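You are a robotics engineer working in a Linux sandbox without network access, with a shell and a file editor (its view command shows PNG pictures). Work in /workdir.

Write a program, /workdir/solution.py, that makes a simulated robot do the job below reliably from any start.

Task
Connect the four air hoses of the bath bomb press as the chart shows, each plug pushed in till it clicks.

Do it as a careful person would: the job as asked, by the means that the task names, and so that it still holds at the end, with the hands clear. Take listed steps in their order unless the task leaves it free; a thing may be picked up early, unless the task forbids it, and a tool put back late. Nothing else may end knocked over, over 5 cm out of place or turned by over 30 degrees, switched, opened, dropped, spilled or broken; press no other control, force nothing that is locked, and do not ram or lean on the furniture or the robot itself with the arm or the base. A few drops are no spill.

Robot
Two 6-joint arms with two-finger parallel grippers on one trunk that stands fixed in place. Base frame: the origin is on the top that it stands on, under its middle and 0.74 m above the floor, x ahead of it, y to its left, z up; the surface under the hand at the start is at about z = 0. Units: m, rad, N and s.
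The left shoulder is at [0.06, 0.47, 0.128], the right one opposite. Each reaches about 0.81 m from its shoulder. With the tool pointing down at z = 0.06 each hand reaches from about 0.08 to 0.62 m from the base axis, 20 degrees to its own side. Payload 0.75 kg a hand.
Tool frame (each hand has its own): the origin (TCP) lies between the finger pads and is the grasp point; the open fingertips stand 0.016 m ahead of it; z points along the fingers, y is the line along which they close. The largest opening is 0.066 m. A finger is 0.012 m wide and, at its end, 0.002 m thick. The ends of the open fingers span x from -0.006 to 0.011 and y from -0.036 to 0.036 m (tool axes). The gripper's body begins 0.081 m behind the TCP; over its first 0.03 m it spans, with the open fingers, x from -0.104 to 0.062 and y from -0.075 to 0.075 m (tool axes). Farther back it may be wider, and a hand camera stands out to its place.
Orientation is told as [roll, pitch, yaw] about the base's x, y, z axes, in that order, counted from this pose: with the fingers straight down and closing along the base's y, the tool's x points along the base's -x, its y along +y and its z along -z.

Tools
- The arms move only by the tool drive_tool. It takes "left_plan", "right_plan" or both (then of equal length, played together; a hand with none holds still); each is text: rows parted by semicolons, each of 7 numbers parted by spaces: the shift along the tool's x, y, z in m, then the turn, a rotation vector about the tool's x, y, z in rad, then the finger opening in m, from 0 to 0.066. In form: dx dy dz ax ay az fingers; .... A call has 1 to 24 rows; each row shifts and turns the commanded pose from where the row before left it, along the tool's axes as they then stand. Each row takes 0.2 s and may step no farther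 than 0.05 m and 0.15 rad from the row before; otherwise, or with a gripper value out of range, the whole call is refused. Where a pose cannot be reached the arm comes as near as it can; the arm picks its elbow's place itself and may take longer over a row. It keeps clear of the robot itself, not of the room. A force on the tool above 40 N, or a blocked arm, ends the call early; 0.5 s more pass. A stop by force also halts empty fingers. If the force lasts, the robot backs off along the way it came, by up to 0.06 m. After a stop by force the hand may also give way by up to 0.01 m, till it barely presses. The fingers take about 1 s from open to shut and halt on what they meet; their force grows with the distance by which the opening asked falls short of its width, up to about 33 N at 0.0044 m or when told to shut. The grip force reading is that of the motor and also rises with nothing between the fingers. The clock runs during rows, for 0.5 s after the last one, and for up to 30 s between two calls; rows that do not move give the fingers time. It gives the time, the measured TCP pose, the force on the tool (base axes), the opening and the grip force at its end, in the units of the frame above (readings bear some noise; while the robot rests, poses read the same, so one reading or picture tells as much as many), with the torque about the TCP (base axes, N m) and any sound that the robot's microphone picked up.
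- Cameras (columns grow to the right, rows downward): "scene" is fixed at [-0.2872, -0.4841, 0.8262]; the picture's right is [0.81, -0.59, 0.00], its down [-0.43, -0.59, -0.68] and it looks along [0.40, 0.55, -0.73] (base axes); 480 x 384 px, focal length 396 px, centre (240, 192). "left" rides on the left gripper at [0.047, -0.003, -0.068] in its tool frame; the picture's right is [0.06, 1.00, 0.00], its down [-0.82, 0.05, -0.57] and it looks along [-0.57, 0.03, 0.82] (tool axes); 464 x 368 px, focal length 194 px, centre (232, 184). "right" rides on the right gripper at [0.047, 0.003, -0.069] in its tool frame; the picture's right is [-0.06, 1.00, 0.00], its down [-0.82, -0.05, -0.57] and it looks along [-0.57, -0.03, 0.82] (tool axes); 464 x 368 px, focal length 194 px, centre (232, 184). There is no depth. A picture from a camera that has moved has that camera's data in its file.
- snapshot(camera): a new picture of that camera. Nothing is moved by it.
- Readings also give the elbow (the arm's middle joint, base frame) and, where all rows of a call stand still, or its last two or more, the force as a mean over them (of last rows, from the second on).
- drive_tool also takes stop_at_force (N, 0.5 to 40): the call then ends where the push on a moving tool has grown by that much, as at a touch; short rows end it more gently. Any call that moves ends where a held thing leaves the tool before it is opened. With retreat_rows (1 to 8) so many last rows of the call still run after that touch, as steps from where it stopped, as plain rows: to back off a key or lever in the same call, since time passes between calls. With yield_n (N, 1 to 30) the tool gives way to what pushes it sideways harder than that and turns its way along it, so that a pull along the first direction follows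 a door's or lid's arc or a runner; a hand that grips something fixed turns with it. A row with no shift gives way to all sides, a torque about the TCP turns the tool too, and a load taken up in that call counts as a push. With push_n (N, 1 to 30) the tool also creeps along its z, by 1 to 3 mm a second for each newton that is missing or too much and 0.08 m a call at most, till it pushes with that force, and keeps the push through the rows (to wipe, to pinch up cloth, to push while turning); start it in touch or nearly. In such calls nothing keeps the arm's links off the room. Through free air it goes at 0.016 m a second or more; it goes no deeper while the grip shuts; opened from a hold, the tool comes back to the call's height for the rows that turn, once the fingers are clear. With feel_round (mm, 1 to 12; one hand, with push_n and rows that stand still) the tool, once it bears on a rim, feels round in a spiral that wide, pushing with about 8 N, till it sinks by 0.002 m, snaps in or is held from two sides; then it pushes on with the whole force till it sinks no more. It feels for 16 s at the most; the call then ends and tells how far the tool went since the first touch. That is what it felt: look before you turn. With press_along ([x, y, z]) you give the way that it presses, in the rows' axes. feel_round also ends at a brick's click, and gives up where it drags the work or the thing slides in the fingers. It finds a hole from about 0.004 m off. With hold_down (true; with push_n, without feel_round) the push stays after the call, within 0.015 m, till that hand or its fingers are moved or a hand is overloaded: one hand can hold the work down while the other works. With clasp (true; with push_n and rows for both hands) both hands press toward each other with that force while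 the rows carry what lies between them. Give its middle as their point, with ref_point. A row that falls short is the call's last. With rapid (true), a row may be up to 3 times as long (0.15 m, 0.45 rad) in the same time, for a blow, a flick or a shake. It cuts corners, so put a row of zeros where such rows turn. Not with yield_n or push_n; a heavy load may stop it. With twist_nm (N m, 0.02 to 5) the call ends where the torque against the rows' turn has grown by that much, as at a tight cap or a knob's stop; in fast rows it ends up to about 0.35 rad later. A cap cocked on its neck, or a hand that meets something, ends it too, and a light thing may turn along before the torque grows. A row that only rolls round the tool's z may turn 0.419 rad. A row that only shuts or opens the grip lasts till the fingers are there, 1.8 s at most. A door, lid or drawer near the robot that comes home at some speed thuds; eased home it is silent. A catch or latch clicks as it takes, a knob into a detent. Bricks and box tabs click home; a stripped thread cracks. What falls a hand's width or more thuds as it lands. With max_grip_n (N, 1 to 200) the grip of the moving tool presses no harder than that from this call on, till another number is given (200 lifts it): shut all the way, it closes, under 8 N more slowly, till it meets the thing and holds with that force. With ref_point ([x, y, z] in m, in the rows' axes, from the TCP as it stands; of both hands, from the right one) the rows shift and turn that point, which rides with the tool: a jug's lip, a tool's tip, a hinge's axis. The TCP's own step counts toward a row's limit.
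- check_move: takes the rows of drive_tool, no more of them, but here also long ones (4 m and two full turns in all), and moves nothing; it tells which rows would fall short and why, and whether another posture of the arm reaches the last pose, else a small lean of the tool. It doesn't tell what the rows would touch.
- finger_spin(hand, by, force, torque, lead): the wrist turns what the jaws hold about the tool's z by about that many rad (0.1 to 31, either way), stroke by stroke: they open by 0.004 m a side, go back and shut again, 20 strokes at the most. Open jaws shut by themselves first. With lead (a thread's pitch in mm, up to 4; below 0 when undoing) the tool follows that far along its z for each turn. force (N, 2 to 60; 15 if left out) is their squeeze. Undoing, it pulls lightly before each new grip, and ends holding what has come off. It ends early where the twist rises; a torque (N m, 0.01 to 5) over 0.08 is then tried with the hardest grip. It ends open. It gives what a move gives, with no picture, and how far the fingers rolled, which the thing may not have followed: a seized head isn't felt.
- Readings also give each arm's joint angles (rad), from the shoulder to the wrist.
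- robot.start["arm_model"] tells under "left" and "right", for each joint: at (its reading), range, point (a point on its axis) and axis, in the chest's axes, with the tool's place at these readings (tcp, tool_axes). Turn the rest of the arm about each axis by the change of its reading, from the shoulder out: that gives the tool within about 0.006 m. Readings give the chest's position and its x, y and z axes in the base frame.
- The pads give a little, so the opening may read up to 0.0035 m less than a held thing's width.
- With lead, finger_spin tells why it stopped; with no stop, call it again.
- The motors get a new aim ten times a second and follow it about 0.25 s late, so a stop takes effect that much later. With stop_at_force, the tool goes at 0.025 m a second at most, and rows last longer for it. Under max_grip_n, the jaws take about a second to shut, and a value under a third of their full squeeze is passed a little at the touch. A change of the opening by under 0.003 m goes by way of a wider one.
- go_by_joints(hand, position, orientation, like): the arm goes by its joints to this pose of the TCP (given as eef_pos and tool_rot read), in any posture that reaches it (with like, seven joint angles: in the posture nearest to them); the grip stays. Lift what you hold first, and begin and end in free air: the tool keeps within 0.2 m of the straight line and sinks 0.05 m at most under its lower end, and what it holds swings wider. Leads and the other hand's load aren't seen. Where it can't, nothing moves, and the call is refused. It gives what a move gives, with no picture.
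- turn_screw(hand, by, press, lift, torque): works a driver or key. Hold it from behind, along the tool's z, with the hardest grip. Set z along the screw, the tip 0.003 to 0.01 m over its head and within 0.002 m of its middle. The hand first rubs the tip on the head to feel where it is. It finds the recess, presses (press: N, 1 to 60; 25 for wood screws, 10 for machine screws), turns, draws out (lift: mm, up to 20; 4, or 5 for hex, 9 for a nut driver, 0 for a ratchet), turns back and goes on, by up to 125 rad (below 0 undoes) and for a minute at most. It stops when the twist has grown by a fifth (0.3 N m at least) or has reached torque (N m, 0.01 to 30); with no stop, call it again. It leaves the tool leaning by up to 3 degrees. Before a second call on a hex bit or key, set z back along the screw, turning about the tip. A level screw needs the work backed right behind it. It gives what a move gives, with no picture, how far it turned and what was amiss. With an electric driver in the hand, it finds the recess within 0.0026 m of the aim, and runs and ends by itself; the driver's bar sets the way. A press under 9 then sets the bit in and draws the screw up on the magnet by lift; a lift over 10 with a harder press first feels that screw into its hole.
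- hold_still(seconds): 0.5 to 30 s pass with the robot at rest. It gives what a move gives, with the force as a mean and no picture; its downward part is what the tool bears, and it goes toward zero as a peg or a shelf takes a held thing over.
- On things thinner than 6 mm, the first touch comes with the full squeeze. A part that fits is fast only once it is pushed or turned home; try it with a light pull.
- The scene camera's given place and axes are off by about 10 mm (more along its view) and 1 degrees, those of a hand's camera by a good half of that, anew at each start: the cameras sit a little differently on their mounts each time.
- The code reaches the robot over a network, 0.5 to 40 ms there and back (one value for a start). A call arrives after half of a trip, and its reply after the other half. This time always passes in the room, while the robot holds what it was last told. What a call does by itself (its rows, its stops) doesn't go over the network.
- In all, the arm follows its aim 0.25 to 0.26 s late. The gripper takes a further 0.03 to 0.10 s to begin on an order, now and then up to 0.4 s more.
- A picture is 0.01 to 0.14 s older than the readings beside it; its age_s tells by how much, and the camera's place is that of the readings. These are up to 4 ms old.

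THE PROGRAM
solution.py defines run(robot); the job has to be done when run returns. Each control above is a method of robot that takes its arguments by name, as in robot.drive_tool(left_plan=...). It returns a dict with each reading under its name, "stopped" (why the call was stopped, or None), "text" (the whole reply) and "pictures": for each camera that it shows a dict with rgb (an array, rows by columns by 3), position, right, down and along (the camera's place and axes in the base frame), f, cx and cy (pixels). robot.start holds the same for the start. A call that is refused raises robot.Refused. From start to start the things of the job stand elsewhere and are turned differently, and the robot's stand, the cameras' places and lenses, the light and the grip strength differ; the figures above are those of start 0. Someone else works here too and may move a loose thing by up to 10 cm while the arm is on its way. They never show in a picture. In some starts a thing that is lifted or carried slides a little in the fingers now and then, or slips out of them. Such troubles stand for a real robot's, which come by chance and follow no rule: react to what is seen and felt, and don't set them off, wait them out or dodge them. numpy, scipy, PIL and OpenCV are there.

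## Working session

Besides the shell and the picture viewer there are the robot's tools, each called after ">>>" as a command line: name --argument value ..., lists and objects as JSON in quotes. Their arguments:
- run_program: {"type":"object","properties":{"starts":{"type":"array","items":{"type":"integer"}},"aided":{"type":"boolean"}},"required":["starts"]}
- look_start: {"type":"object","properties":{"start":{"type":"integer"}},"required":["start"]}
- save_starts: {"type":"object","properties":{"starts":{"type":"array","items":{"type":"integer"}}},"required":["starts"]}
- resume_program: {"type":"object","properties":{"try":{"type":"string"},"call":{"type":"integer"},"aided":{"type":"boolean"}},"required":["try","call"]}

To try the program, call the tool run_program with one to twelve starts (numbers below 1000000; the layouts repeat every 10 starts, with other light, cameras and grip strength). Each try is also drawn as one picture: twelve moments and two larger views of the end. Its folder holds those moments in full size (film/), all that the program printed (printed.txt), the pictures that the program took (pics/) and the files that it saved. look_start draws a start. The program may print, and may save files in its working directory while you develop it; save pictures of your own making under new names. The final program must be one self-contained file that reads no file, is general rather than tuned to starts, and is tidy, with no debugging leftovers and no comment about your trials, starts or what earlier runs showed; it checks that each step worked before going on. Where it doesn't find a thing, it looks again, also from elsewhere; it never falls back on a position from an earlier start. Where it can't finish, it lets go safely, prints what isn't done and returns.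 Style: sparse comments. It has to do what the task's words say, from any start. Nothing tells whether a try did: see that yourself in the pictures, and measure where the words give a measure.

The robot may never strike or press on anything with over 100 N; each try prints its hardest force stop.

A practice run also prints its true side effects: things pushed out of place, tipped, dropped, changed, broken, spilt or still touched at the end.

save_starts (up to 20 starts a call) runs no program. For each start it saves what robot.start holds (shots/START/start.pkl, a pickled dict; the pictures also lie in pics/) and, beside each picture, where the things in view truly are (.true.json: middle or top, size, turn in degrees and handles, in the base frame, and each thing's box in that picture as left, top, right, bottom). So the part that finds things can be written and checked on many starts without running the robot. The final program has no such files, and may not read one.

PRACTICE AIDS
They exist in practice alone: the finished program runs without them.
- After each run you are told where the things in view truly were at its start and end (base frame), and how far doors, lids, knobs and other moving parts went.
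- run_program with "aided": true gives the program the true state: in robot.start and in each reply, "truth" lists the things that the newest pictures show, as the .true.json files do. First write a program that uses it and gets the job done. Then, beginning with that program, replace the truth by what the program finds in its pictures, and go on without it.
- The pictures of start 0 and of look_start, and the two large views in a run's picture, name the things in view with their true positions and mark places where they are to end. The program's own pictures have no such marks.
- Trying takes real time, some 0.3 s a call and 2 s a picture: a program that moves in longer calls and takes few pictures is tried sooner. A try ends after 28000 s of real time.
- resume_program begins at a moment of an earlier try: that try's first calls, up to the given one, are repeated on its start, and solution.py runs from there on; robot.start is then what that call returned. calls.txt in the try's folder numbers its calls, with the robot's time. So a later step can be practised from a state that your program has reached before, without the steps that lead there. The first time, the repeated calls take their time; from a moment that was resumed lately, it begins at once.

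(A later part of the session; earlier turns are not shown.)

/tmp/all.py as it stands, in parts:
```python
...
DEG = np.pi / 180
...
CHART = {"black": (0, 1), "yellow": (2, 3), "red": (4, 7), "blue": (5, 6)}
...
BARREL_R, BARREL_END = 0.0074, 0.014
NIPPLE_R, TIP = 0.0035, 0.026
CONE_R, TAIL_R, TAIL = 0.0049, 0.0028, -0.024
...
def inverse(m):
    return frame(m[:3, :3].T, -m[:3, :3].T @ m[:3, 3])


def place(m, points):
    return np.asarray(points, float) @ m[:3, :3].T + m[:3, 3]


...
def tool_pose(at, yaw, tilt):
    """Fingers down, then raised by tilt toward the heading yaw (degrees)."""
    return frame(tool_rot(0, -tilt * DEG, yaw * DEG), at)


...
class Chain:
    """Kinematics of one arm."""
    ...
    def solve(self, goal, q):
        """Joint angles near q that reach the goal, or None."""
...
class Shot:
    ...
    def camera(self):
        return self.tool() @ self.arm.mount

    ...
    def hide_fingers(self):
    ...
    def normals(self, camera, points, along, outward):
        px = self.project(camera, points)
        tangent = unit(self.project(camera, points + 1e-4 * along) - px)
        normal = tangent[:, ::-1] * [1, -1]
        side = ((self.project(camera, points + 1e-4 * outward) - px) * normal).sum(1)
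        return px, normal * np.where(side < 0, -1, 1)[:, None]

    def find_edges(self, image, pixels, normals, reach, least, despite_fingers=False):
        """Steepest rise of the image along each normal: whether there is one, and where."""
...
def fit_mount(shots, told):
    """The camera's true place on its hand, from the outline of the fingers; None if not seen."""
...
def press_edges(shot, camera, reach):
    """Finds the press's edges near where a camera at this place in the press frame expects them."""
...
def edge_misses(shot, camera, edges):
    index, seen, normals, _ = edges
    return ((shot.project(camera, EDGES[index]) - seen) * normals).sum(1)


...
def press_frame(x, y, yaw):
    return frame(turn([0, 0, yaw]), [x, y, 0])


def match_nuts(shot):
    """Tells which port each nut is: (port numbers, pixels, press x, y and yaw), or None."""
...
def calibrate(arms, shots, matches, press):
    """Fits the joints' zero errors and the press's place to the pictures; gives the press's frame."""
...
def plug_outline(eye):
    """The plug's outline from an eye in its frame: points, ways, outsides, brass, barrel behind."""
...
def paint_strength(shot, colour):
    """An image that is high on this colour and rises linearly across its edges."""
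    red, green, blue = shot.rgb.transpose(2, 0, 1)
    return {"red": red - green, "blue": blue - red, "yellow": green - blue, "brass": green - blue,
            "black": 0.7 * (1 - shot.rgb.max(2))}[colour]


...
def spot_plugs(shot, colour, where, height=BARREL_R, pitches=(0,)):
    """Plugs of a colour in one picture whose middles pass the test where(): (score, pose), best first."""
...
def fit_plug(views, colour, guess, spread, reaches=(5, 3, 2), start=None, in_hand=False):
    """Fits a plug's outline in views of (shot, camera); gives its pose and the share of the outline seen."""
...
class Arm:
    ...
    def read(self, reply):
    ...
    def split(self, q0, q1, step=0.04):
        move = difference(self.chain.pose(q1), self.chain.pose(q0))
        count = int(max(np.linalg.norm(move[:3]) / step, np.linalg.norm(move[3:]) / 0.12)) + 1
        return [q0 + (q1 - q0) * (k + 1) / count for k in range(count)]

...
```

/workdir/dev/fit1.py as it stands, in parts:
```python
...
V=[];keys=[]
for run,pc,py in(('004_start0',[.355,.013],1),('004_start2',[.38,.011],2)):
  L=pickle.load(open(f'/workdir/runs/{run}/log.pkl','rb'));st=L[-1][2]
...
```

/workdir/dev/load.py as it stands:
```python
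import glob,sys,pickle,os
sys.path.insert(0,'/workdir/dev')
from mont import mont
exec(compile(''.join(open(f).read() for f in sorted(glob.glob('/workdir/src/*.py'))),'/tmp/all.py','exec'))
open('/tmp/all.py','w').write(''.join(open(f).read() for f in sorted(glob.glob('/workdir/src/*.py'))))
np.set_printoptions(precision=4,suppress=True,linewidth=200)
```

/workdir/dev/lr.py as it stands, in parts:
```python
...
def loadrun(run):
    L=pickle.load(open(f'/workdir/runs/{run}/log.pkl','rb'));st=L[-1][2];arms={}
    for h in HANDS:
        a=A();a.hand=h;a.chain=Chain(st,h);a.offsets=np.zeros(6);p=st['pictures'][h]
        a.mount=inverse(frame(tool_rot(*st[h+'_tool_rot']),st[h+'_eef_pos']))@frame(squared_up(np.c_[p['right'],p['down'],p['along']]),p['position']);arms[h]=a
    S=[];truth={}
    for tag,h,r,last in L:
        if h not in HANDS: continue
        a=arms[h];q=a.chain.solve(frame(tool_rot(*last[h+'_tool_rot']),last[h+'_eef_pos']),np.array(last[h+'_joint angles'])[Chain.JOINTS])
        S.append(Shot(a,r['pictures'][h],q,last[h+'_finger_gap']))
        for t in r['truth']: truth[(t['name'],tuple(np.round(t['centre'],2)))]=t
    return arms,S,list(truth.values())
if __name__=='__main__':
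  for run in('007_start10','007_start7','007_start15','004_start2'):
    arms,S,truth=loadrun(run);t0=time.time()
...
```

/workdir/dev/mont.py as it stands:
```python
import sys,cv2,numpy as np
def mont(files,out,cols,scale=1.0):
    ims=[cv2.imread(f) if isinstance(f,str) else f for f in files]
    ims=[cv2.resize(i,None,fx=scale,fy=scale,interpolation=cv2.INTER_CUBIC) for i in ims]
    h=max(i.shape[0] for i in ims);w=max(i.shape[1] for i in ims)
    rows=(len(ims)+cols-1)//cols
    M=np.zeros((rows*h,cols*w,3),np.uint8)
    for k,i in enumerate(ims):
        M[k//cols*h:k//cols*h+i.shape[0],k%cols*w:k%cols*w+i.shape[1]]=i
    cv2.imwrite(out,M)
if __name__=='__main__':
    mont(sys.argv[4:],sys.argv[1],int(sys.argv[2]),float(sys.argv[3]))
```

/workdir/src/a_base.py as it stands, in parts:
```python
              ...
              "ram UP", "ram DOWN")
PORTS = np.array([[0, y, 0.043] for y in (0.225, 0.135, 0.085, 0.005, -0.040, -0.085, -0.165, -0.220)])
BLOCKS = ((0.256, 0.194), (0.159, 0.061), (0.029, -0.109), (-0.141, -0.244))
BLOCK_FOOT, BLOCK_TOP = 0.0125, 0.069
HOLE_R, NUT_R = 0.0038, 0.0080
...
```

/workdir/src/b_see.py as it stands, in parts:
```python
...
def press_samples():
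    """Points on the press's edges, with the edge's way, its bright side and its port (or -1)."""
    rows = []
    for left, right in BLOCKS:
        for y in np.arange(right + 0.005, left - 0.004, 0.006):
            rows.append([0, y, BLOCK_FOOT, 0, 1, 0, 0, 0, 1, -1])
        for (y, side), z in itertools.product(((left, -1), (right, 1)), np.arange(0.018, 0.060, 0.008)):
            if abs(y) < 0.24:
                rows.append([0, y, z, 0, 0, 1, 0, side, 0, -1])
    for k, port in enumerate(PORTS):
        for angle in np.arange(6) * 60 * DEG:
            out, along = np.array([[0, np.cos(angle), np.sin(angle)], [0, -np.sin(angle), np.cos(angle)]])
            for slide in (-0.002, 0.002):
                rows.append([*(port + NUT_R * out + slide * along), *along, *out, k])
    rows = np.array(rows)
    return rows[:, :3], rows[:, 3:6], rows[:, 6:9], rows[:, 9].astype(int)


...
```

View /workdir/dev/a.png

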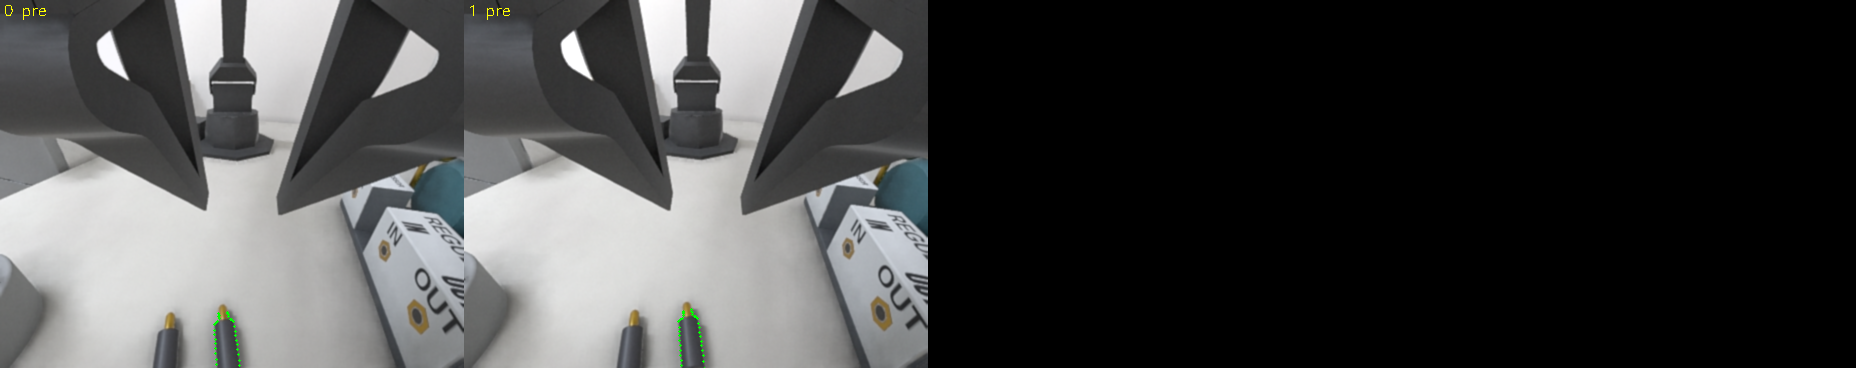

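```bash
cd /workdir; cat > dev/t.py <<'E'
exec(open('/workdir/dev/load.py').read())
st=pickle.load(open('/workdir/shots/2/start.pkl','rb'))
ch=Chain(st,'left')
def ikk(ch,M,yaw):
    d=M[:2,3]-ch.points[0][:2];j1=-np.arctan2(d[1],d[0])
    q=np.array([j1,.3,1.5,0,1.5,(j1+yaw*DEG+np.pi)%(2*np.pi)-np.pi])
    return ch.solve(M,q)
print(ikk(ch,tool_pose([.181,.06,.018],116,25),116),ch.limits.T)
print(ch.points, ch.at)
for y in(.2,.1,0,-.05,-.1):
    o=''
    for yaw in range(-180,180,30):
        ok=[]
        for t in(0,10,20,25,30,35):
            q=ikk(ch,tool_pose([.18,y,.018],yaw,t),yaw)
            if q is not None and (q>ch.limits[:,0]+.05).all() and (q<ch.limits[:,1]-.05).all(): ok.append(t)
        o+=' %4d:%6s'%(yaw,'%d-%d'%(ok[0],ok[-1]) if ok else '-')
    print(y,o)
for y in(.33,.2,.1,0,-.05,-.1,-.15):
    print(y,[ikk(ch,tool_pose([x,y,.053],0,25),0) for x in(.25,.31)])
E
python3 dev/t.py; tail -3 runs/008_start2/calls.txt
```

```text
[ 1.2562  0.6897  1.3015  0.0585  1.5822 -3.0154] [[-3.0543 -1.8151  0.0349 -3.0543 -1.8326 -3.0543]
 [ 3.0543  1.2217  3.1067  3.0543  2.1991  3.0543]]
[[0.0599 0.4699 0.08  ]
 [0.0599 0.4699 0.128 ]
 [0.1683 0.3267 0.3756]
 [0.2835 0.1745 0.4355]
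 [0.3411 0.0985 0.4654]
 [0.3397 0.1003 0.3607]] [0.9228 0.4318 0.8348 0.0003 1.8974 0.9163]
0.2  -180:  0-35 -150:  0-35 -120:  0-35  -90:  0-35  -60:  0-35  -30:  0-35    0:  0-35   30:  0-35   60:  0-35   90:  0-35  120:     -  150:  0-35
0.1  -180:  0-35 -150:  0-35 -120:  0-35  -90:  0-35  -60:  0-35  -30:  0-35    0:  0-35   30:  0-35   60:  0-35   90:  0-35  120:  0-35  150:  0-35
0  -180:  0-35 -150:  0-35 -120:  0-35  -90:  0-35  -60:  0-35  -30:  0-35    0:  0-35   30:  0-35   60:  0-35   90:  0-35  120:  0-35  150:  0-35
-0.05  -180:  0-35 -150:  0-35 -120:  0-35  -90:  0-35  -60:  0-35  -30:  0-35    0:  0-35   30:  0-35   60:  0-25   90:  0-10  120:  0-20  150:  0-25
-0.1  -180:  0-10 -150:  0-35 -120:  0-35  -90:  0-35  -60:  0-35  -30:  0-35    0:  0-35   30:  0-10   60:   0-0   90:   0-0  120:   0-0  150:   0-0
0.33 [array([ 0.9233, -0.3678,  2.6473, -0.5721,  0.6708,  1.3419]), array([ 0.7009, -0.2185,  2.5176, -0.5323,  0.5658,  1.1137])]
0.2 [array([ 1.1972,  0.0042,  2.2683, -0.5851,  0.7913,  1.5976]), array([ 1.0199,  0.0796,  2.1695, -0.5648,  0.7364,  1.4134])]
0.1 [array([ 1.2922,  0.2652,  1.8993, -0.5337,  0.923 ,  1.6068]), array([ 1.1494,  0.3219,  1.8102, -0.518 ,  0.8909,  1.4548])]
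0 [array([ 1.3493,  0.5453,  1.4354, -0.478 ,  1.1082,  1.5538]), array([ 1.2316,  0.5994,  1.3398, -0.4639,  1.0956,  1.4239])]
-0.05 [array([ 1.37  ,  0.7156,  1.1295, -0.4528,  1.238 ,  1.5068]), array([ 1.2621,  0.7781,  1.0139, -0.4389,  1.2408,  1.3827])]
-0.1 [array([ 1.3872,  0.9613,  0.6658, -0.4316,  1.4426,  1.4268]), array([ 1.2877,  1.0999,  0.3941, -0.4176,  1.5228,  1.2808])]
-0.15 [None, None]
31 42.9 s snapshot
32 43.6 s drive_tool
33 43.7 s snapshot
```

>>> run_program --starts '[6]' --aided true

```text
start 6: the program ran to its end; ended at 60 s after 53 calls; force stops 0; side effects: black hose b is still touched; picture: runs/009_start6/film.png
truly, at the start (base frame, m): black air hose middle [0.139, 0.051, 0.005]; black hose plug middle [0.155, 0.169, 0.007], turned -15.0 degrees; black hose plug middle [0.193, 0.159, 0.007], turned -15.0 degrees; yellow air hose middle [0.175, -0.038, 0.006]; yellow hose plug middle [0.204, 0.076, 0.007], turned -22.0 degrees; yellow hose plug middle [0.241, 0.061, 0.007], turned -22.0 degrees; red air hose middle [0.134, 0.01, 0.004]; red hose plug middle [0.063, 0.142, 0.007], turned 22.0 degrees; red hose plug middle [0.101, 0.156, 0.007], turned 21.0 degrees; blue air hose middle [0.197, -0.298, 0.003]; blue hose plug middle [0.091, -0.296, 0.007], turned 80.0 degrees; blue hose plug middle [0.1, -0.254, 0.007], turned 78.0 degrees; kitchen roll middle [0.434, 0.49, 0.115], turned 110.0 degrees; bath bomb press middle [0.411, 0.084, 0.144], turned -93.0 degrees
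truly, at the end (base frame, m): black air hose middle [0.174, 0.124, 0.018]; black hose plug middle [0.152, 0.177, 0.008], turned -30.0 degrees; black hose plug middle [0.303, 0.224, 0.046], turned -100.0 degrees; yellow air hose middle [0.174, -0.038, 0.006]; yellow hose plug middle [0.204, 0.076, 0.007], turned -22.0 degrees; yellow hose plug middle [0.241, 0.061, 0.007], turned -22.0 degrees; red air hose middle [0.139, 0.013, 0.005]; red hose plug middle [0.062, 0.141, 0.008], turned 32.0 degrees; red hose plug middle [0.101, 0.156, 0.007], turned 21.0 degrees; blue air hose middle [0.197, -0.298, 0.003]; blue hose plug middle [0.091, -0.296, 0.007], turned 80.0 degrees; blue hose plug middle [0.1, -0.254, 0.007], turned 78.0 degrees; bath bomb press middle [0.411, 0.084, 0.144], turned -93.0 degrees; kitchen roll middle [0.434, 0.49, 0.115], turned 110.0 degrees; box lid middle [0.444, 0.64, 0.057], turned -95.0 degrees; gift box middle [0.444, 0.64, 0.029], turned -95.0 degrees
```

```bash
cd /workdir; R=$(ls runs | tail -1); head -16 runs/$R/log.txt | cut -c1-200; python3 dev/show.py $R z; tail -5 runs/$R/calls.txt
```

```text
pre err [ 1.7  1.3 -1.4  0.4 -0.5  0.2] F [ 1.9 -1.5  3.1] gap 0.034 0.1 bias [ 0.7 -3.8 -2.   8.   0.  -7.4]  []
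[195.5 154.5   4.4] [15.7 54.8  0.3] 0.9583333333333334
pre err [ 0.4 -0.9  0.5  0.1  0.1 -0.2] F [ 1.  -0.4  2.8] gap 0.034 0.0 bias [ 0.6 -6.7  4.1  8.2 -4.8 -1.5]  []
[195.5 154.7   4.2] [15.6 54.8  1.2] 0.9574468085106383
down err [-0.3  0.5 -0.4  0.1 -0.1  0. ] F [ 0.6 -0.7  3.7] gap 0.034 0.0 bias [ 0.6 -7.2  2.4 16.8 -4.8 -4.8]  []
down err [-0.2 -0.3  1.7 -0.4  0.1  0.1] F [-1.3 -2.2  7. ] gap 0.034 0.0 bias [ 2.8 -0.9  0.5  7.3 -3.2 -3.6]  []
down err [ 0.  -0.4  1.7  0.  -0.2 -0. ] F [-1.9  4.6  5.2] gap 0.034 0.3 bias [-0.7  1.4  5.3 10.9 -9.  -5.9]  []
grip err [-0.4 -0.1  1.6  0.4 -0.3 -0.1] F [-1.8  4.6  6.7] gap 0.0136 32.7 bias [-0.7  1.4  5.3 10.9 -9.  -5.9]  []
lift err [ 0.   1.8 50.4  1.3  0.3 -0.2] F [-0.2  0.1 -5. ] gap 0.0136 32.9 bias [-0.7  1.4  5.3 10.9 -9.  -5.9]  []
app err [ 1.1 -0.  -1.4 -0.3  0.3  0.1] F [-3.2  2.6  1.3] gap 0.0136 33.4 bias [ 7.4 -1.7  4.8  2.6  0.9  9.4]  []
app err [-1.1  0.8 -1.   0.  -0.2  0.2] F [-4.1  4.3  1.3] gap 0.0136 32.9 bias [ 2.6 -1.  -1.7 13.9  2.6 -9.6]  []
app err [-0.2 -0.4 -0.7  0.2  0.3  0.1] F [-4.7  4.9 -1. ] gap 0.0136 32.8 bias [ 2.6 -5.4  2.6  6.3 -1.7 -4. ]  []
app err [-0.3  0.8 -0.3  0.1 -0.1 -0.3] F [-3.6  3.8 -0.7] gap 0.0136 32.6 bias [ 2.7 -3.3 -1.8 10.8  0.9 -2.3]  []
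app err [-0.5 -2.  -0.3 -0.1  0.  -0. ] F [-4.4  4.8  0.5] gap 0.0136 32.8 bias [-1.3 -6.9  1.7  9.   0.9 -6.3]  []
t: 59.8
left_eef_pos: [0.3077, 0.226, 0.058]
49 58.6 s drive_tool
50 58.7 s snapshot
51 59.8 s drive_tool
52 59.9 s snapshot
53 59.9 s snapshot
```

View /workdir/dev/a.png

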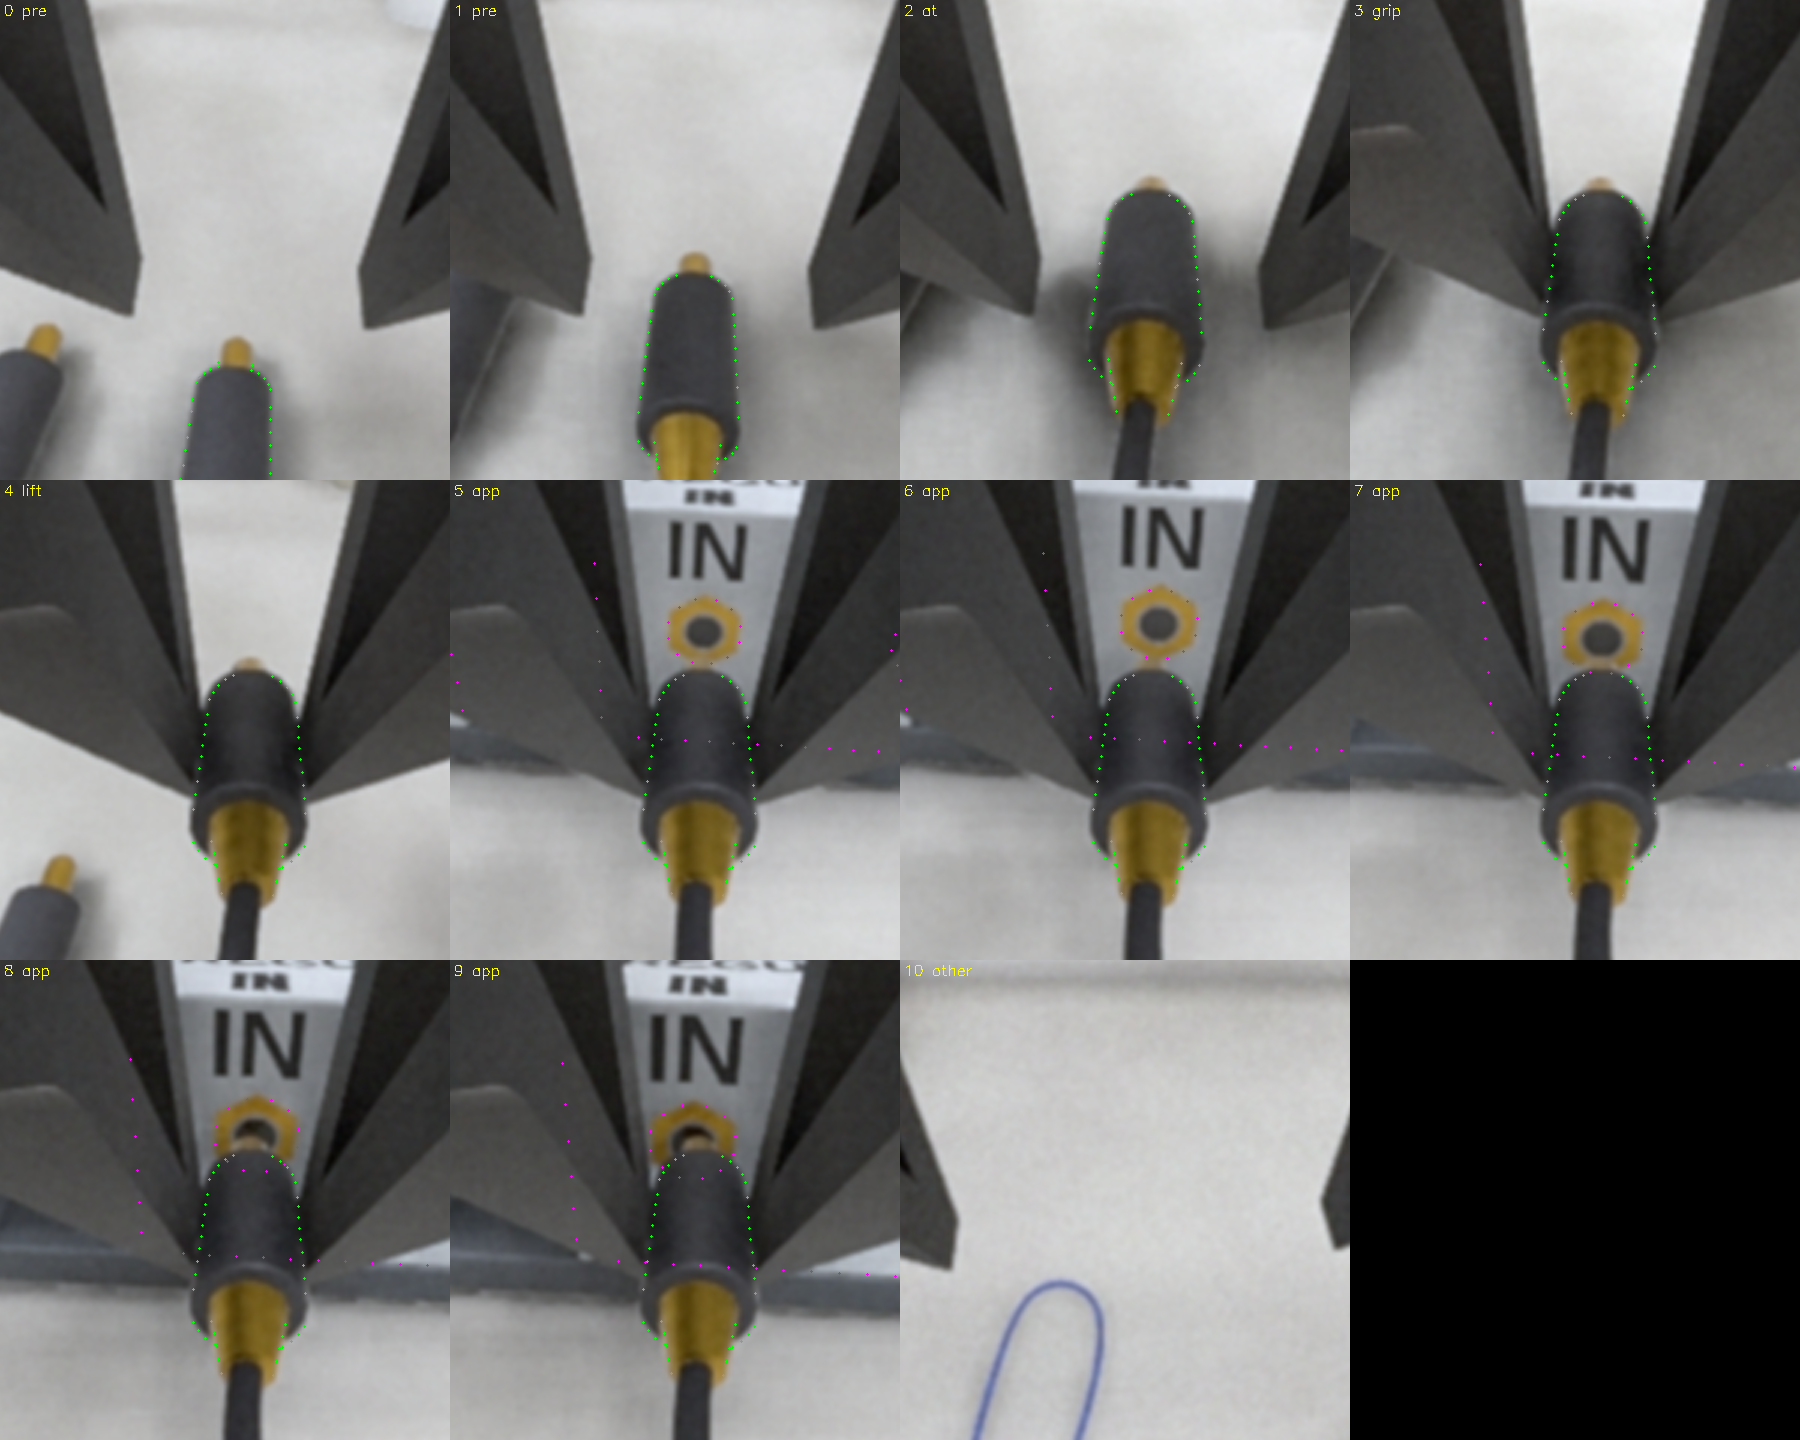

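```bash
cd /workdir; tail -1 runs/009_start6/log.txt | grep -o "{'name': 'black hose plug[^}]*}"; cat > dev/t.py <<'E'
exec(open('/workdir/dev/load.py').read())
D=pickle.load(open('/workdir/runs/009_start6/shots.pkl','rb'))
d=D[9];print(place(inverse(d['P']),d['plug'][:3,3]),d['plug'][:3,0],d['P'][:3,3],d['P'][:3,0])
ims=[]
for i in(1,2,4):
    d=D[i];C=d['cam'];c=d['plug'][:3,3];ax=d['plug'][:3,0]
    im=(np.clip(d['rgb'].astype(np.float32)*.9,0,1)**.7*255).astype(np.uint8)[...,::-1]
    q=place(inverse(C),c);u=(q[:2]/q[2]*194.4+[232,184]).astype(int);Z=9
    im=cv2.resize(im,None,fx=Z,fy=Z,interpolation=cv2.INTER_CUBIC)
    for x,r in((BARREL_END,BARREL_R),(-BARREL_END,BARREL_R),(-BARREL_END,CONE_R),(TAIL,TAIL_R),(TIP-NIPPLE_R,NIPPLE_R),(TIP,0)):
        for a in np.arange(0,6.28,.15):
            q=place(inverse(C)@d['plug'],[x,r*np.cos(a),r*np.sin(a)]);cv2.circle(im,tuple(((q[:2]/q[2]*194.4+[232,184])*Z-.5).round().astype(int)),1,(0,255,0),-1)
    ims.append(im[(u[1]-65)*Z:(u[1]+45)*Z,(u[0]-30)*Z:(u[0]+30)*Z][::-1,::-1])
mont(ims,'/workdir/dev/a.png',3)
E
python3 dev/t.py
```

```text
{'name': 'black hose plug', 'centre': [0.152, 0.177, 0.008], 'size': [0.015, 0.015, 0.05], 'yaw': -30.0, 'tilt': 90, 'foot_top_z': [-0.002, 0.018]}
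{'name': 'black hose plug', 'centre': [0.303, 0.224, 0.046], 'size': [0.015, 0.015, 0.05], 'yaw': -100.0, 'tilt': 89, 'foot_top_z': [0.037, 0.055]}
[-0.0294  0.1329  0.0427] [ 0.9973 -0.073  -0.0005] [0.3255 0.0849 0.    ] [ 0.9973 -0.073   0.    ]
```

View /workdir/dev/a.png

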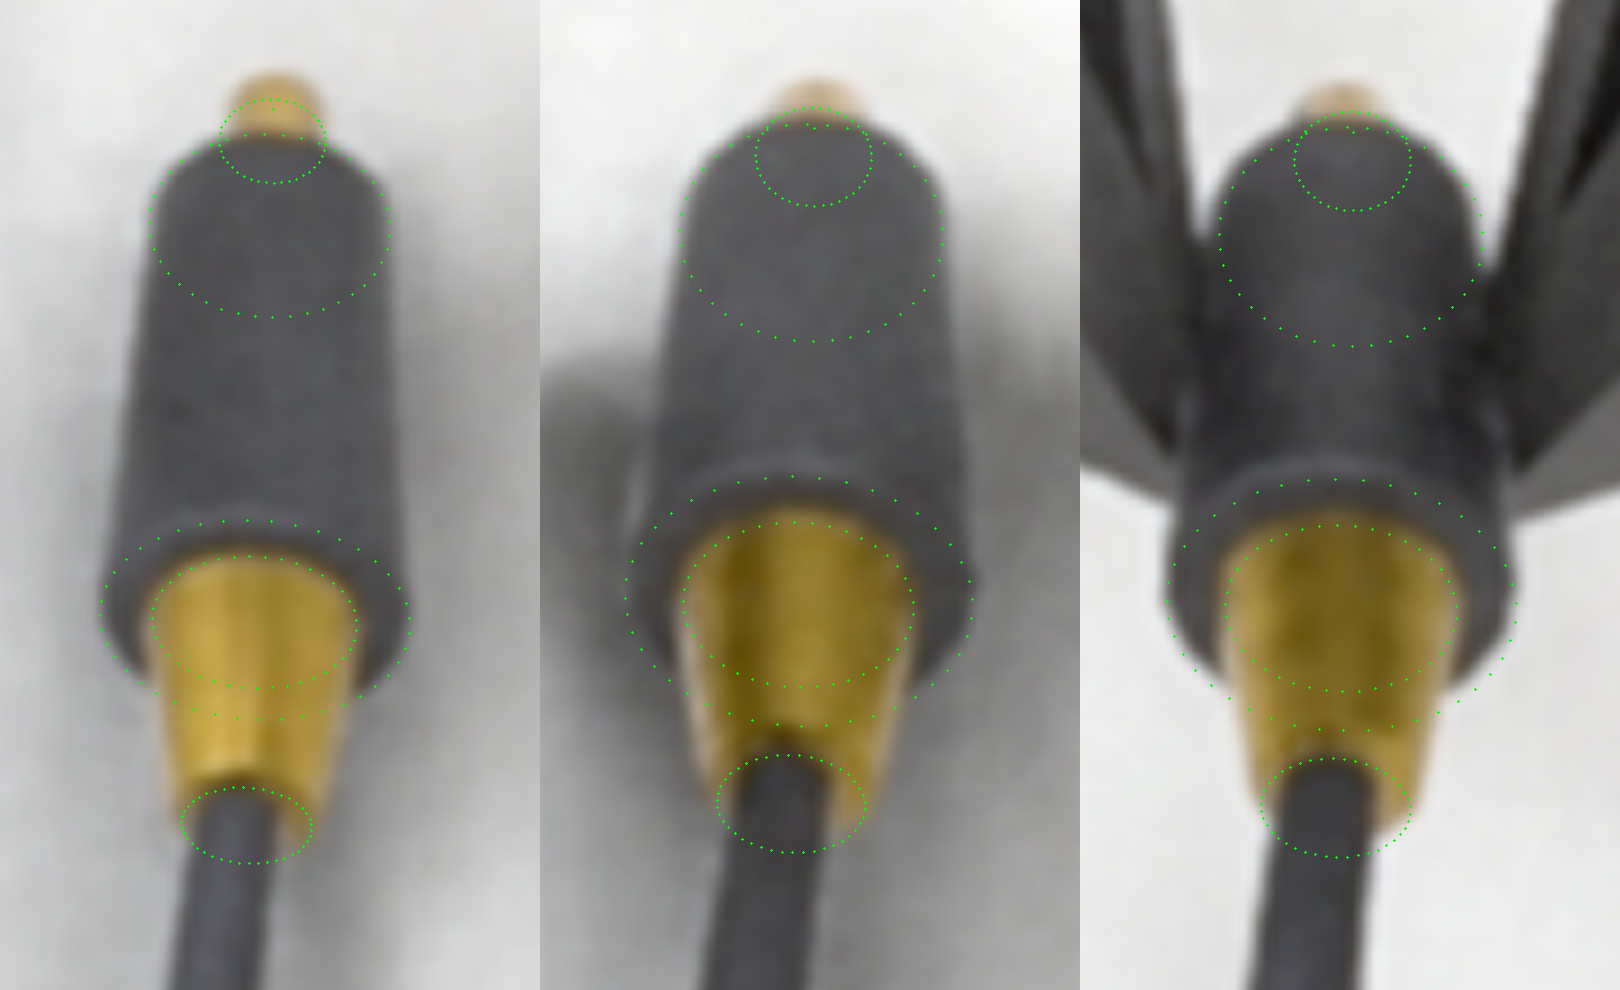

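```bash
cd /workdir; sed -i 's/\[0, y, 0.043\]/[0, y, 0.046]/; s/0.0125, 0.069/0.0155, 0.072/; s/np.arange(0.018, 0.060, 0.008)/np.arange(0.021, 0.063, 0.008)/' src/*.py; sed -i 's/a.offsets=np.zeros(6)/a.offsets=np.zeros(12);a.true_pose=lambda q,a=a:Arm.true_pose(a,q)/' dev/lr.py; cat > dev/t.py <<'E'
exec(open('/workdir/dev/lr.py').read().split("if __name__")[0])
obs=[]
for run in('007_start10','007_start7','007_start15','004_start2','004_start0'):
    arms,S,truth=loadrun(run)
    for a in arms.values(): a.mount=fit_mount([s for s in S if s.arm is a][:4],a.mount)
    for s in S: s.hide_fingers()
    M=[match_nuts(s) for s in S]
    P=calibrate(list(arms.values()),S,M,press_frame(*np.median([m[2] for m in M if m],axis=0)))
    print(run,[a.offsets[6:]*1e3 for a in arms.values()])
    print(' '.join('%.1f'%(1.48*np.median(abs(edge_misses(s,inverse(P)@s.camera(),e)))) for s in S for e in [press_edges(s,inverse(P)@s.camera(),2)] if len(e[0])>20))
    for a in arms.values():
      marks=[]
      for s in S:
        if s.arm is not a: continue
        for col in CHART:
            for sc,pose in spot_plugs(s,col,lambda m:(place(inverse(P),m)[:,0]<-.005)):
                if sc<.8: continue
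                k=[m for m in marks if np.linalg.norm(m[1][:3,3]-pose[:3,3])<.012]
                if k: k[0][2].append((s,s.camera()))
                else: marks.append([col,pose,[(s,s.camera())]])
      o=''
      for col,pose,views in marks:
        if len(views)<3: continue
        pose,sh=fit_plug(views,col,pose,[.01,.01,.01,.1,.2]);o+=' %s %d z%.1f p%.1f s%.1f'%(col[:3],len(views),pose[2,3]*1e3,pose[2,0]*57,sh)
        for s,c in views:
            if np.linalg.norm(c[:3,3]-pose[:3,3])<.17:
                p,sh=fit_plug([(s,c)],col,pose,[.002,.002,1e-4,1e-3,.05]);obs.append((col,s,c,p))
      print('   ',o)
# normal residual per part, in mm
from collections import defaultdict
Rs=defaultdict(list)
for col,s,c,p in obs:
    local=inverse(p)@c;pts,al,ou,br,bk=plug_outline(local[:3,3]);px,n=s.normals(local,pts,al,ou)
    for img,part in((-paint_strength(s,col),~br),(-paint_strength(s,'brass'),br&~bk)):
        f,seen=s.find_edges(img,px[part],n[part],3,.06);r=((seen-px[part])*n[part]).sum(1)*np.linalg.norm(local[:3,3]-pts[part],axis=1)/194.4*1e3
        for x,ri,fi in zip(pts[part][:,0],r,f):
            if fi: Rs[(col,'tail' if x<-.0195 else 'cone' if x<-.0141 else 'rear' if x<-.0139 else 'side' if x<.0139 else 'front' if x<.0141 else 'nip' if x<.0226 else 'tip')].append(ri)
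for col in CHART: print(col,{k:(len(Rs[col,k]),round(float(np.median(Rs[col,k])),2)) for k in('tail','cone','rear','side','front','nip','tip') if Rs[col,k]})
E
python3 dev/t.py
```

```text
007_start10 [array([-0.4749,  0.0091, -1.371 ,  3.4141, -0.8313,  0.4164]), array([-0.8281,  0.2555, -1.19  , -1.96  , -2.5664,  0.5997])]
0.3 0.3 0.2 0.2 0.3 0.2 0.2 0.2 0.4 0.3 0.5 0.4 0.4 0.3 0.3 0.3 0.2 0.3 0.4 0.4 0.6
     yel 5 z9.1 p8.1 s0.9 yel 5 z8.7 p7.0 s0.9 red 4 z8.2 p-1.2 s1.0 red 4 z8.1 p-3.3 s1.0
     yel 3 z7.7 p-2.7 s0.8 yel 3 z10.5 p-6.0 s1.0
007_start7 [array([-1.0284,  0.0177, -1.5631,  1.7127, -5.181 , -0.064 ]), array([-0.4441, -0.4675, -1.1891, -4.4095,  1.7203, -0.108 ])]
0.4 0.3 0.2 0.3 0.3 0.4 0.2 0.4 0.4 0.4 0.4 0.4 0.3 0.2 0.2 0.5 0.3 0.4 0.3 0.2
     yel 6 z8.4 p4.4 s0.9 yel 4 z9.1 p3.8 s0.9 bla 3 z10.9 p-6.8 s0.9 red 3 z9.7 p2.4 s0.8
     yel 6 z8.4 p-4.6 s0.9 yel 5 z8.6 p-3.7 s0.9
007_start15 [array([-0.1865, -0.1788, -1.0673,  0.8442, -2.1103, -0.0942]), array([-0.0386, -0.2774, -0.2866, -5.9155, -3.8258, -0.2775])]
0.3 0.3 0.3 0.4 0.2 0.3 0.2 0.2 0.2 0.6 0.3 0.3 0.3 0.4 0.2 0.3 0.2 0.4 0.5 0.2 0.5
     yel 3 z8.9 p6.4 s1.0 bla 4 z8.6 p0.5 s1.0 bla 3 z8.5 p0.8 s1.0
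     yel 7 z7.5 p-1.9 s0.9 yel 8 z7.6 p2.9 s0.9 red 3 z5.8 p0.4 s0.9
004_start2 [array([ 0.1208, -0.6254, -0.2545,  1.1628,  0.8952, -0.0308]), array([ 0.2602,  0.5267, -0.4752, -2.312 , -4.1122,  0.0199])]
0.3 0.4 0.3 0.4 0.2 0.3 0.3 0.3 0.3 0.3 0.4 0.2 0.2 0.7 0.2 0.8 0.3 0.1 0.3 0.3 0.2 0.3 0.3 0.4 0.4 0.5 0.2 0.4 0.3 0.2 0.2 0.2 0.4 0.3
     bla 11 z7.5 p1.5 s0.8 yel 13 z7.9 p3.3 s0.9 bla 3 z8.2 p4.2 s0.7 yel 10 z7.7 p3.3 s0.9
     yel 12 z8.4 p-3.8 s1.0 yel 11 z8.2 p-2.4 s1.0 bla 4 z8.0 p-0.6 s1.0
004_start0 [array([-0.1254, -0.3148, -1.475 ,  3.5484, -2.127 ,  0.4393]), array([-0.6566,  0.5198, -2.2157, -5.5269, -0.8628,  0.5805])]
0.5 0.4 0.3 0.3 0.3 0.4 0.3 0.3 0.4 0.5 0.3 0.4 0.2 0.7 0.3 0.3 0.3 0.2 0.2 0.3 0.2 0.2 0.5 0.3 0.2 0.3 0.3 0.2 0.1 0.5 0.3 0.2 0.2
     yel 10 z8.4 p4.1 s0.9 red 5 z7.4 p1.5 s0.9 red 3 z7.9 p4.9 s0.9 yel 4 z9.2 p5.4 s0.9
     yel 8 z8.8 p-1.8 s1.0 yel 5 z9.7 p-1.1 s1.0
black {'tail': (27, -0.1), 'cone': (18, -0.32), 'rear': (55, -0.16), 'side': (122, -0.23), 'front': (40, -0.3), 'nip': (50, -0.4)}
yellow {'tail': (62, -0.38), 'cone': (58, -0.32), 'rear': (117, -0.36), 'side': (284, -0.28), 'front': (129, -0.26), 'nip': (140, -0.52)}
red {'tail': (4, -0.54), 'cone': (4, -0.33), 'rear': (8, -0.43), 'side': (18, -0.15), 'front': (8, -0.51), 'nip': (10, -0.58)}
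blue {}
```

```bash
cd /workdir; ls; ls runs; wc -l src/*.py dev/*.py; cat src/a_base.py
```

```text
dev
pics
runs
shots
solution.py
src
start0
002_start1
003_start0
004_start0
004_start2
005_start1
005_start3
006_start2
007_start10
007_start15
007_start7
008_start2
009_start6
  143 src/a_base.py
  230 src/b_see.py
  156 src/c_plug.py
  101 src/d_arm.py
   49 dev/exp.py
   67 dev/fingers.py
   49 dev/fit1.py
   71 dev/fit2.py
   54 dev/geo.py
   37 dev/lib0.py
    6 dev/load.py
   36 dev/lr.py
   12 dev/mont.py
   14 dev/show.py
   38 dev/t.py
 1063 total
"""Connects the four air hoses of the bath bomb press, guided by the hand cameras."""
import itertools

import cv2
import numpy as np
from scipy.ndimage import map_coordinates
from scipy.spatial.transform import Rotation

DEG = np.pi / 180
HANDS = ("left", "right")

# Press frame: origin on the table under the port faces, x into the faces, y to the left.
PORT_NAMES = ("compressor OUT", "regulator IN", "regulator OUT", "valve P", "valve A", "valve B",
              "ram UP", "ram DOWN")
PORTS = np.array([[0, y, 0.046] for y in (0.225, 0.135, 0.085, 0.005, -0.040, -0.085, -0.165, -0.220)])
BLOCKS = ((0.256, 0.194), (0.159, 0.061), (0.029, -0.109), (-0.141, -0.244))
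BLOCK_FOOT, BLOCK_TOP = 0.0155, 0.072
HOLE_R, NUT_R = 0.0038, 0.0080
CHART = {"black": (0, 1), "yellow": (2, 3), "red": (4, 7), "blue": (5, 6)}

# Plug frame: origin in the middle of the barrel, x toward the tip.
BARREL_R, BARREL_END = 0.0074, 0.014
NIPPLE_R, TIP = 0.0035, 0.026
CONE_R, TAIL_R, TAIL = 0.0049, 0.0028, -0.024

# Outline of a shut finger as its hand's camera sees it, in the tool frame.
FINGER = np.array([[0.0161, 0.0177, -0.020], [0.0092, 0.0002, 0.0165],
                   [-0.0008, -0.0001, 0.0158], [-0.0176, 0.0046, -0.030]])
OPEN = 0.066


def unit(v):
    v = np.asarray(v, float)
    return v / np.maximum(np.linalg.norm(v, axis=-1, keepdims=True), 1e-12)


def turn(vector):
    return cv2.Rodrigues(np.asarray(vector, float))[0]


def turn_vector(rot):
    return Rotation.from_matrix(rot).as_rotvec()


def frame(rot=None, at=(0, 0, 0)):
    m = np.eye(4)
    if rot is not None:
        m[:3, :3] = rot
    m[:3, 3] = at
    return m


def nudge(six):
    return frame(turn(six[3:]), six[:3])


def inverse(m):
    return frame(m[:3, :3].T, -m[:3, :3].T @ m[:3, 3])


def place(m, points):
    return np.asarray(points, float) @ m[:3, :3].T + m[:3, 3]


def shifted(m, by):
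    return frame(m[:3, :3], m[:3, 3] + by)


def difference(a, b):
    return np.r_[a[:3, 3] - b[:3, 3], turn_vector(a[:3, :3] @ b[:3, :3].T)]


def squared_up(rot):
    u, _, v = np.linalg.svd(rot)
    return u @ v


def tool_rot(roll, pitch, yaw):
    return Rotation.from_euler("xyz", [roll, pitch, yaw]).as_matrix() * [-1, 1, -1]


def tool_pose(at, yaw, tilt):
    """Fingers down, then raised by tilt toward the heading yaw (degrees)."""
    return frame(tool_rot(0, -tilt * DEG, yaw * DEG), at)


def axis_frame(at, axis):
    x = unit(axis)
    y = unit(np.cross([1e-6, 0, 1], x))
    return frame(np.c_[x, y, np.cross(x, y)], at)


def robust_fit(residuals, x, spread, mean=0.0, steps=4, scale=1.0):
    """Gauss-Newton with Cauchy weights and a Gaussian prior on x."""
    x, spread = np.array(x, float), np.asarray(spread, float)
    for _ in range(steps):
        r = residuals(x)
        jac = np.array([residuals(x + d) - r for d in np.eye(len(x)) * 1e-6]).T / 1e-6
        w = 1 / (1 + (r / scale) ** 2)
        x -= np.linalg.solve(jac.T @ (jac * w[:, None]) + np.diag(spread ** -2),
                             jac.T @ (w * r) + (x - mean) / spread ** 2)
    return x


class Chain:
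    """Kinematics of one arm."""
    JOINTS = [0, 1, 3, 4, 5, 6]

    def __init__(self, start, hand):
        model, chest = start["arm_model"][hand], np.array(start["chest position"])
        self.at = np.array(model["at"])[self.JOINTS]
        self.points = np.array(model["point"])[self.JOINTS] + chest
        self.axes = unit(np.array(model["axis"])[self.JOINTS])
        self.limits = np.array(model["range"])[self.JOINTS]
        self.tool = frame(squared_up(np.array(model["tool_axes"]).T), model["tcp"] + chest)

    def links(self, q):
        rot, at, axes, points = np.eye(3), np.zeros(3), [], []
        for axis, point, angle in zip(self.axes, self.points, q - self.at):
            axes.append(rot @ axis)
            points.append(rot @ point + at)
            rot = rot @ turn(axis * angle)
            at = points[-1] - rot @ point
        return frame(rot, at) @ self.tool, np.array(axes), np.array(points)

    def pose(self, q):
        return self.links(q)[0]

    def jacobian(self, q):
        pose, axes, points = self.links(q)
        return pose, np.vstack([np.cross(axes, pose[:3, 3] - points).T, axes.T])

    def solve(self, goal, q):
        """Joint angles near q that reach the goal, or None."""
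        q = np.array(q, float)
        for _ in range(40):
            pose, jac = self.jacobian(q)
            miss = difference(goal, pose)
            if np.abs(miss).max() < 1e-5:
                return q
            step = np.linalg.solve(jac.T @ jac + 1e-5 * np.eye(6), jac.T @ miss)
            q += step * min(1, 0.4 / np.abs(step).max())
        return None
```

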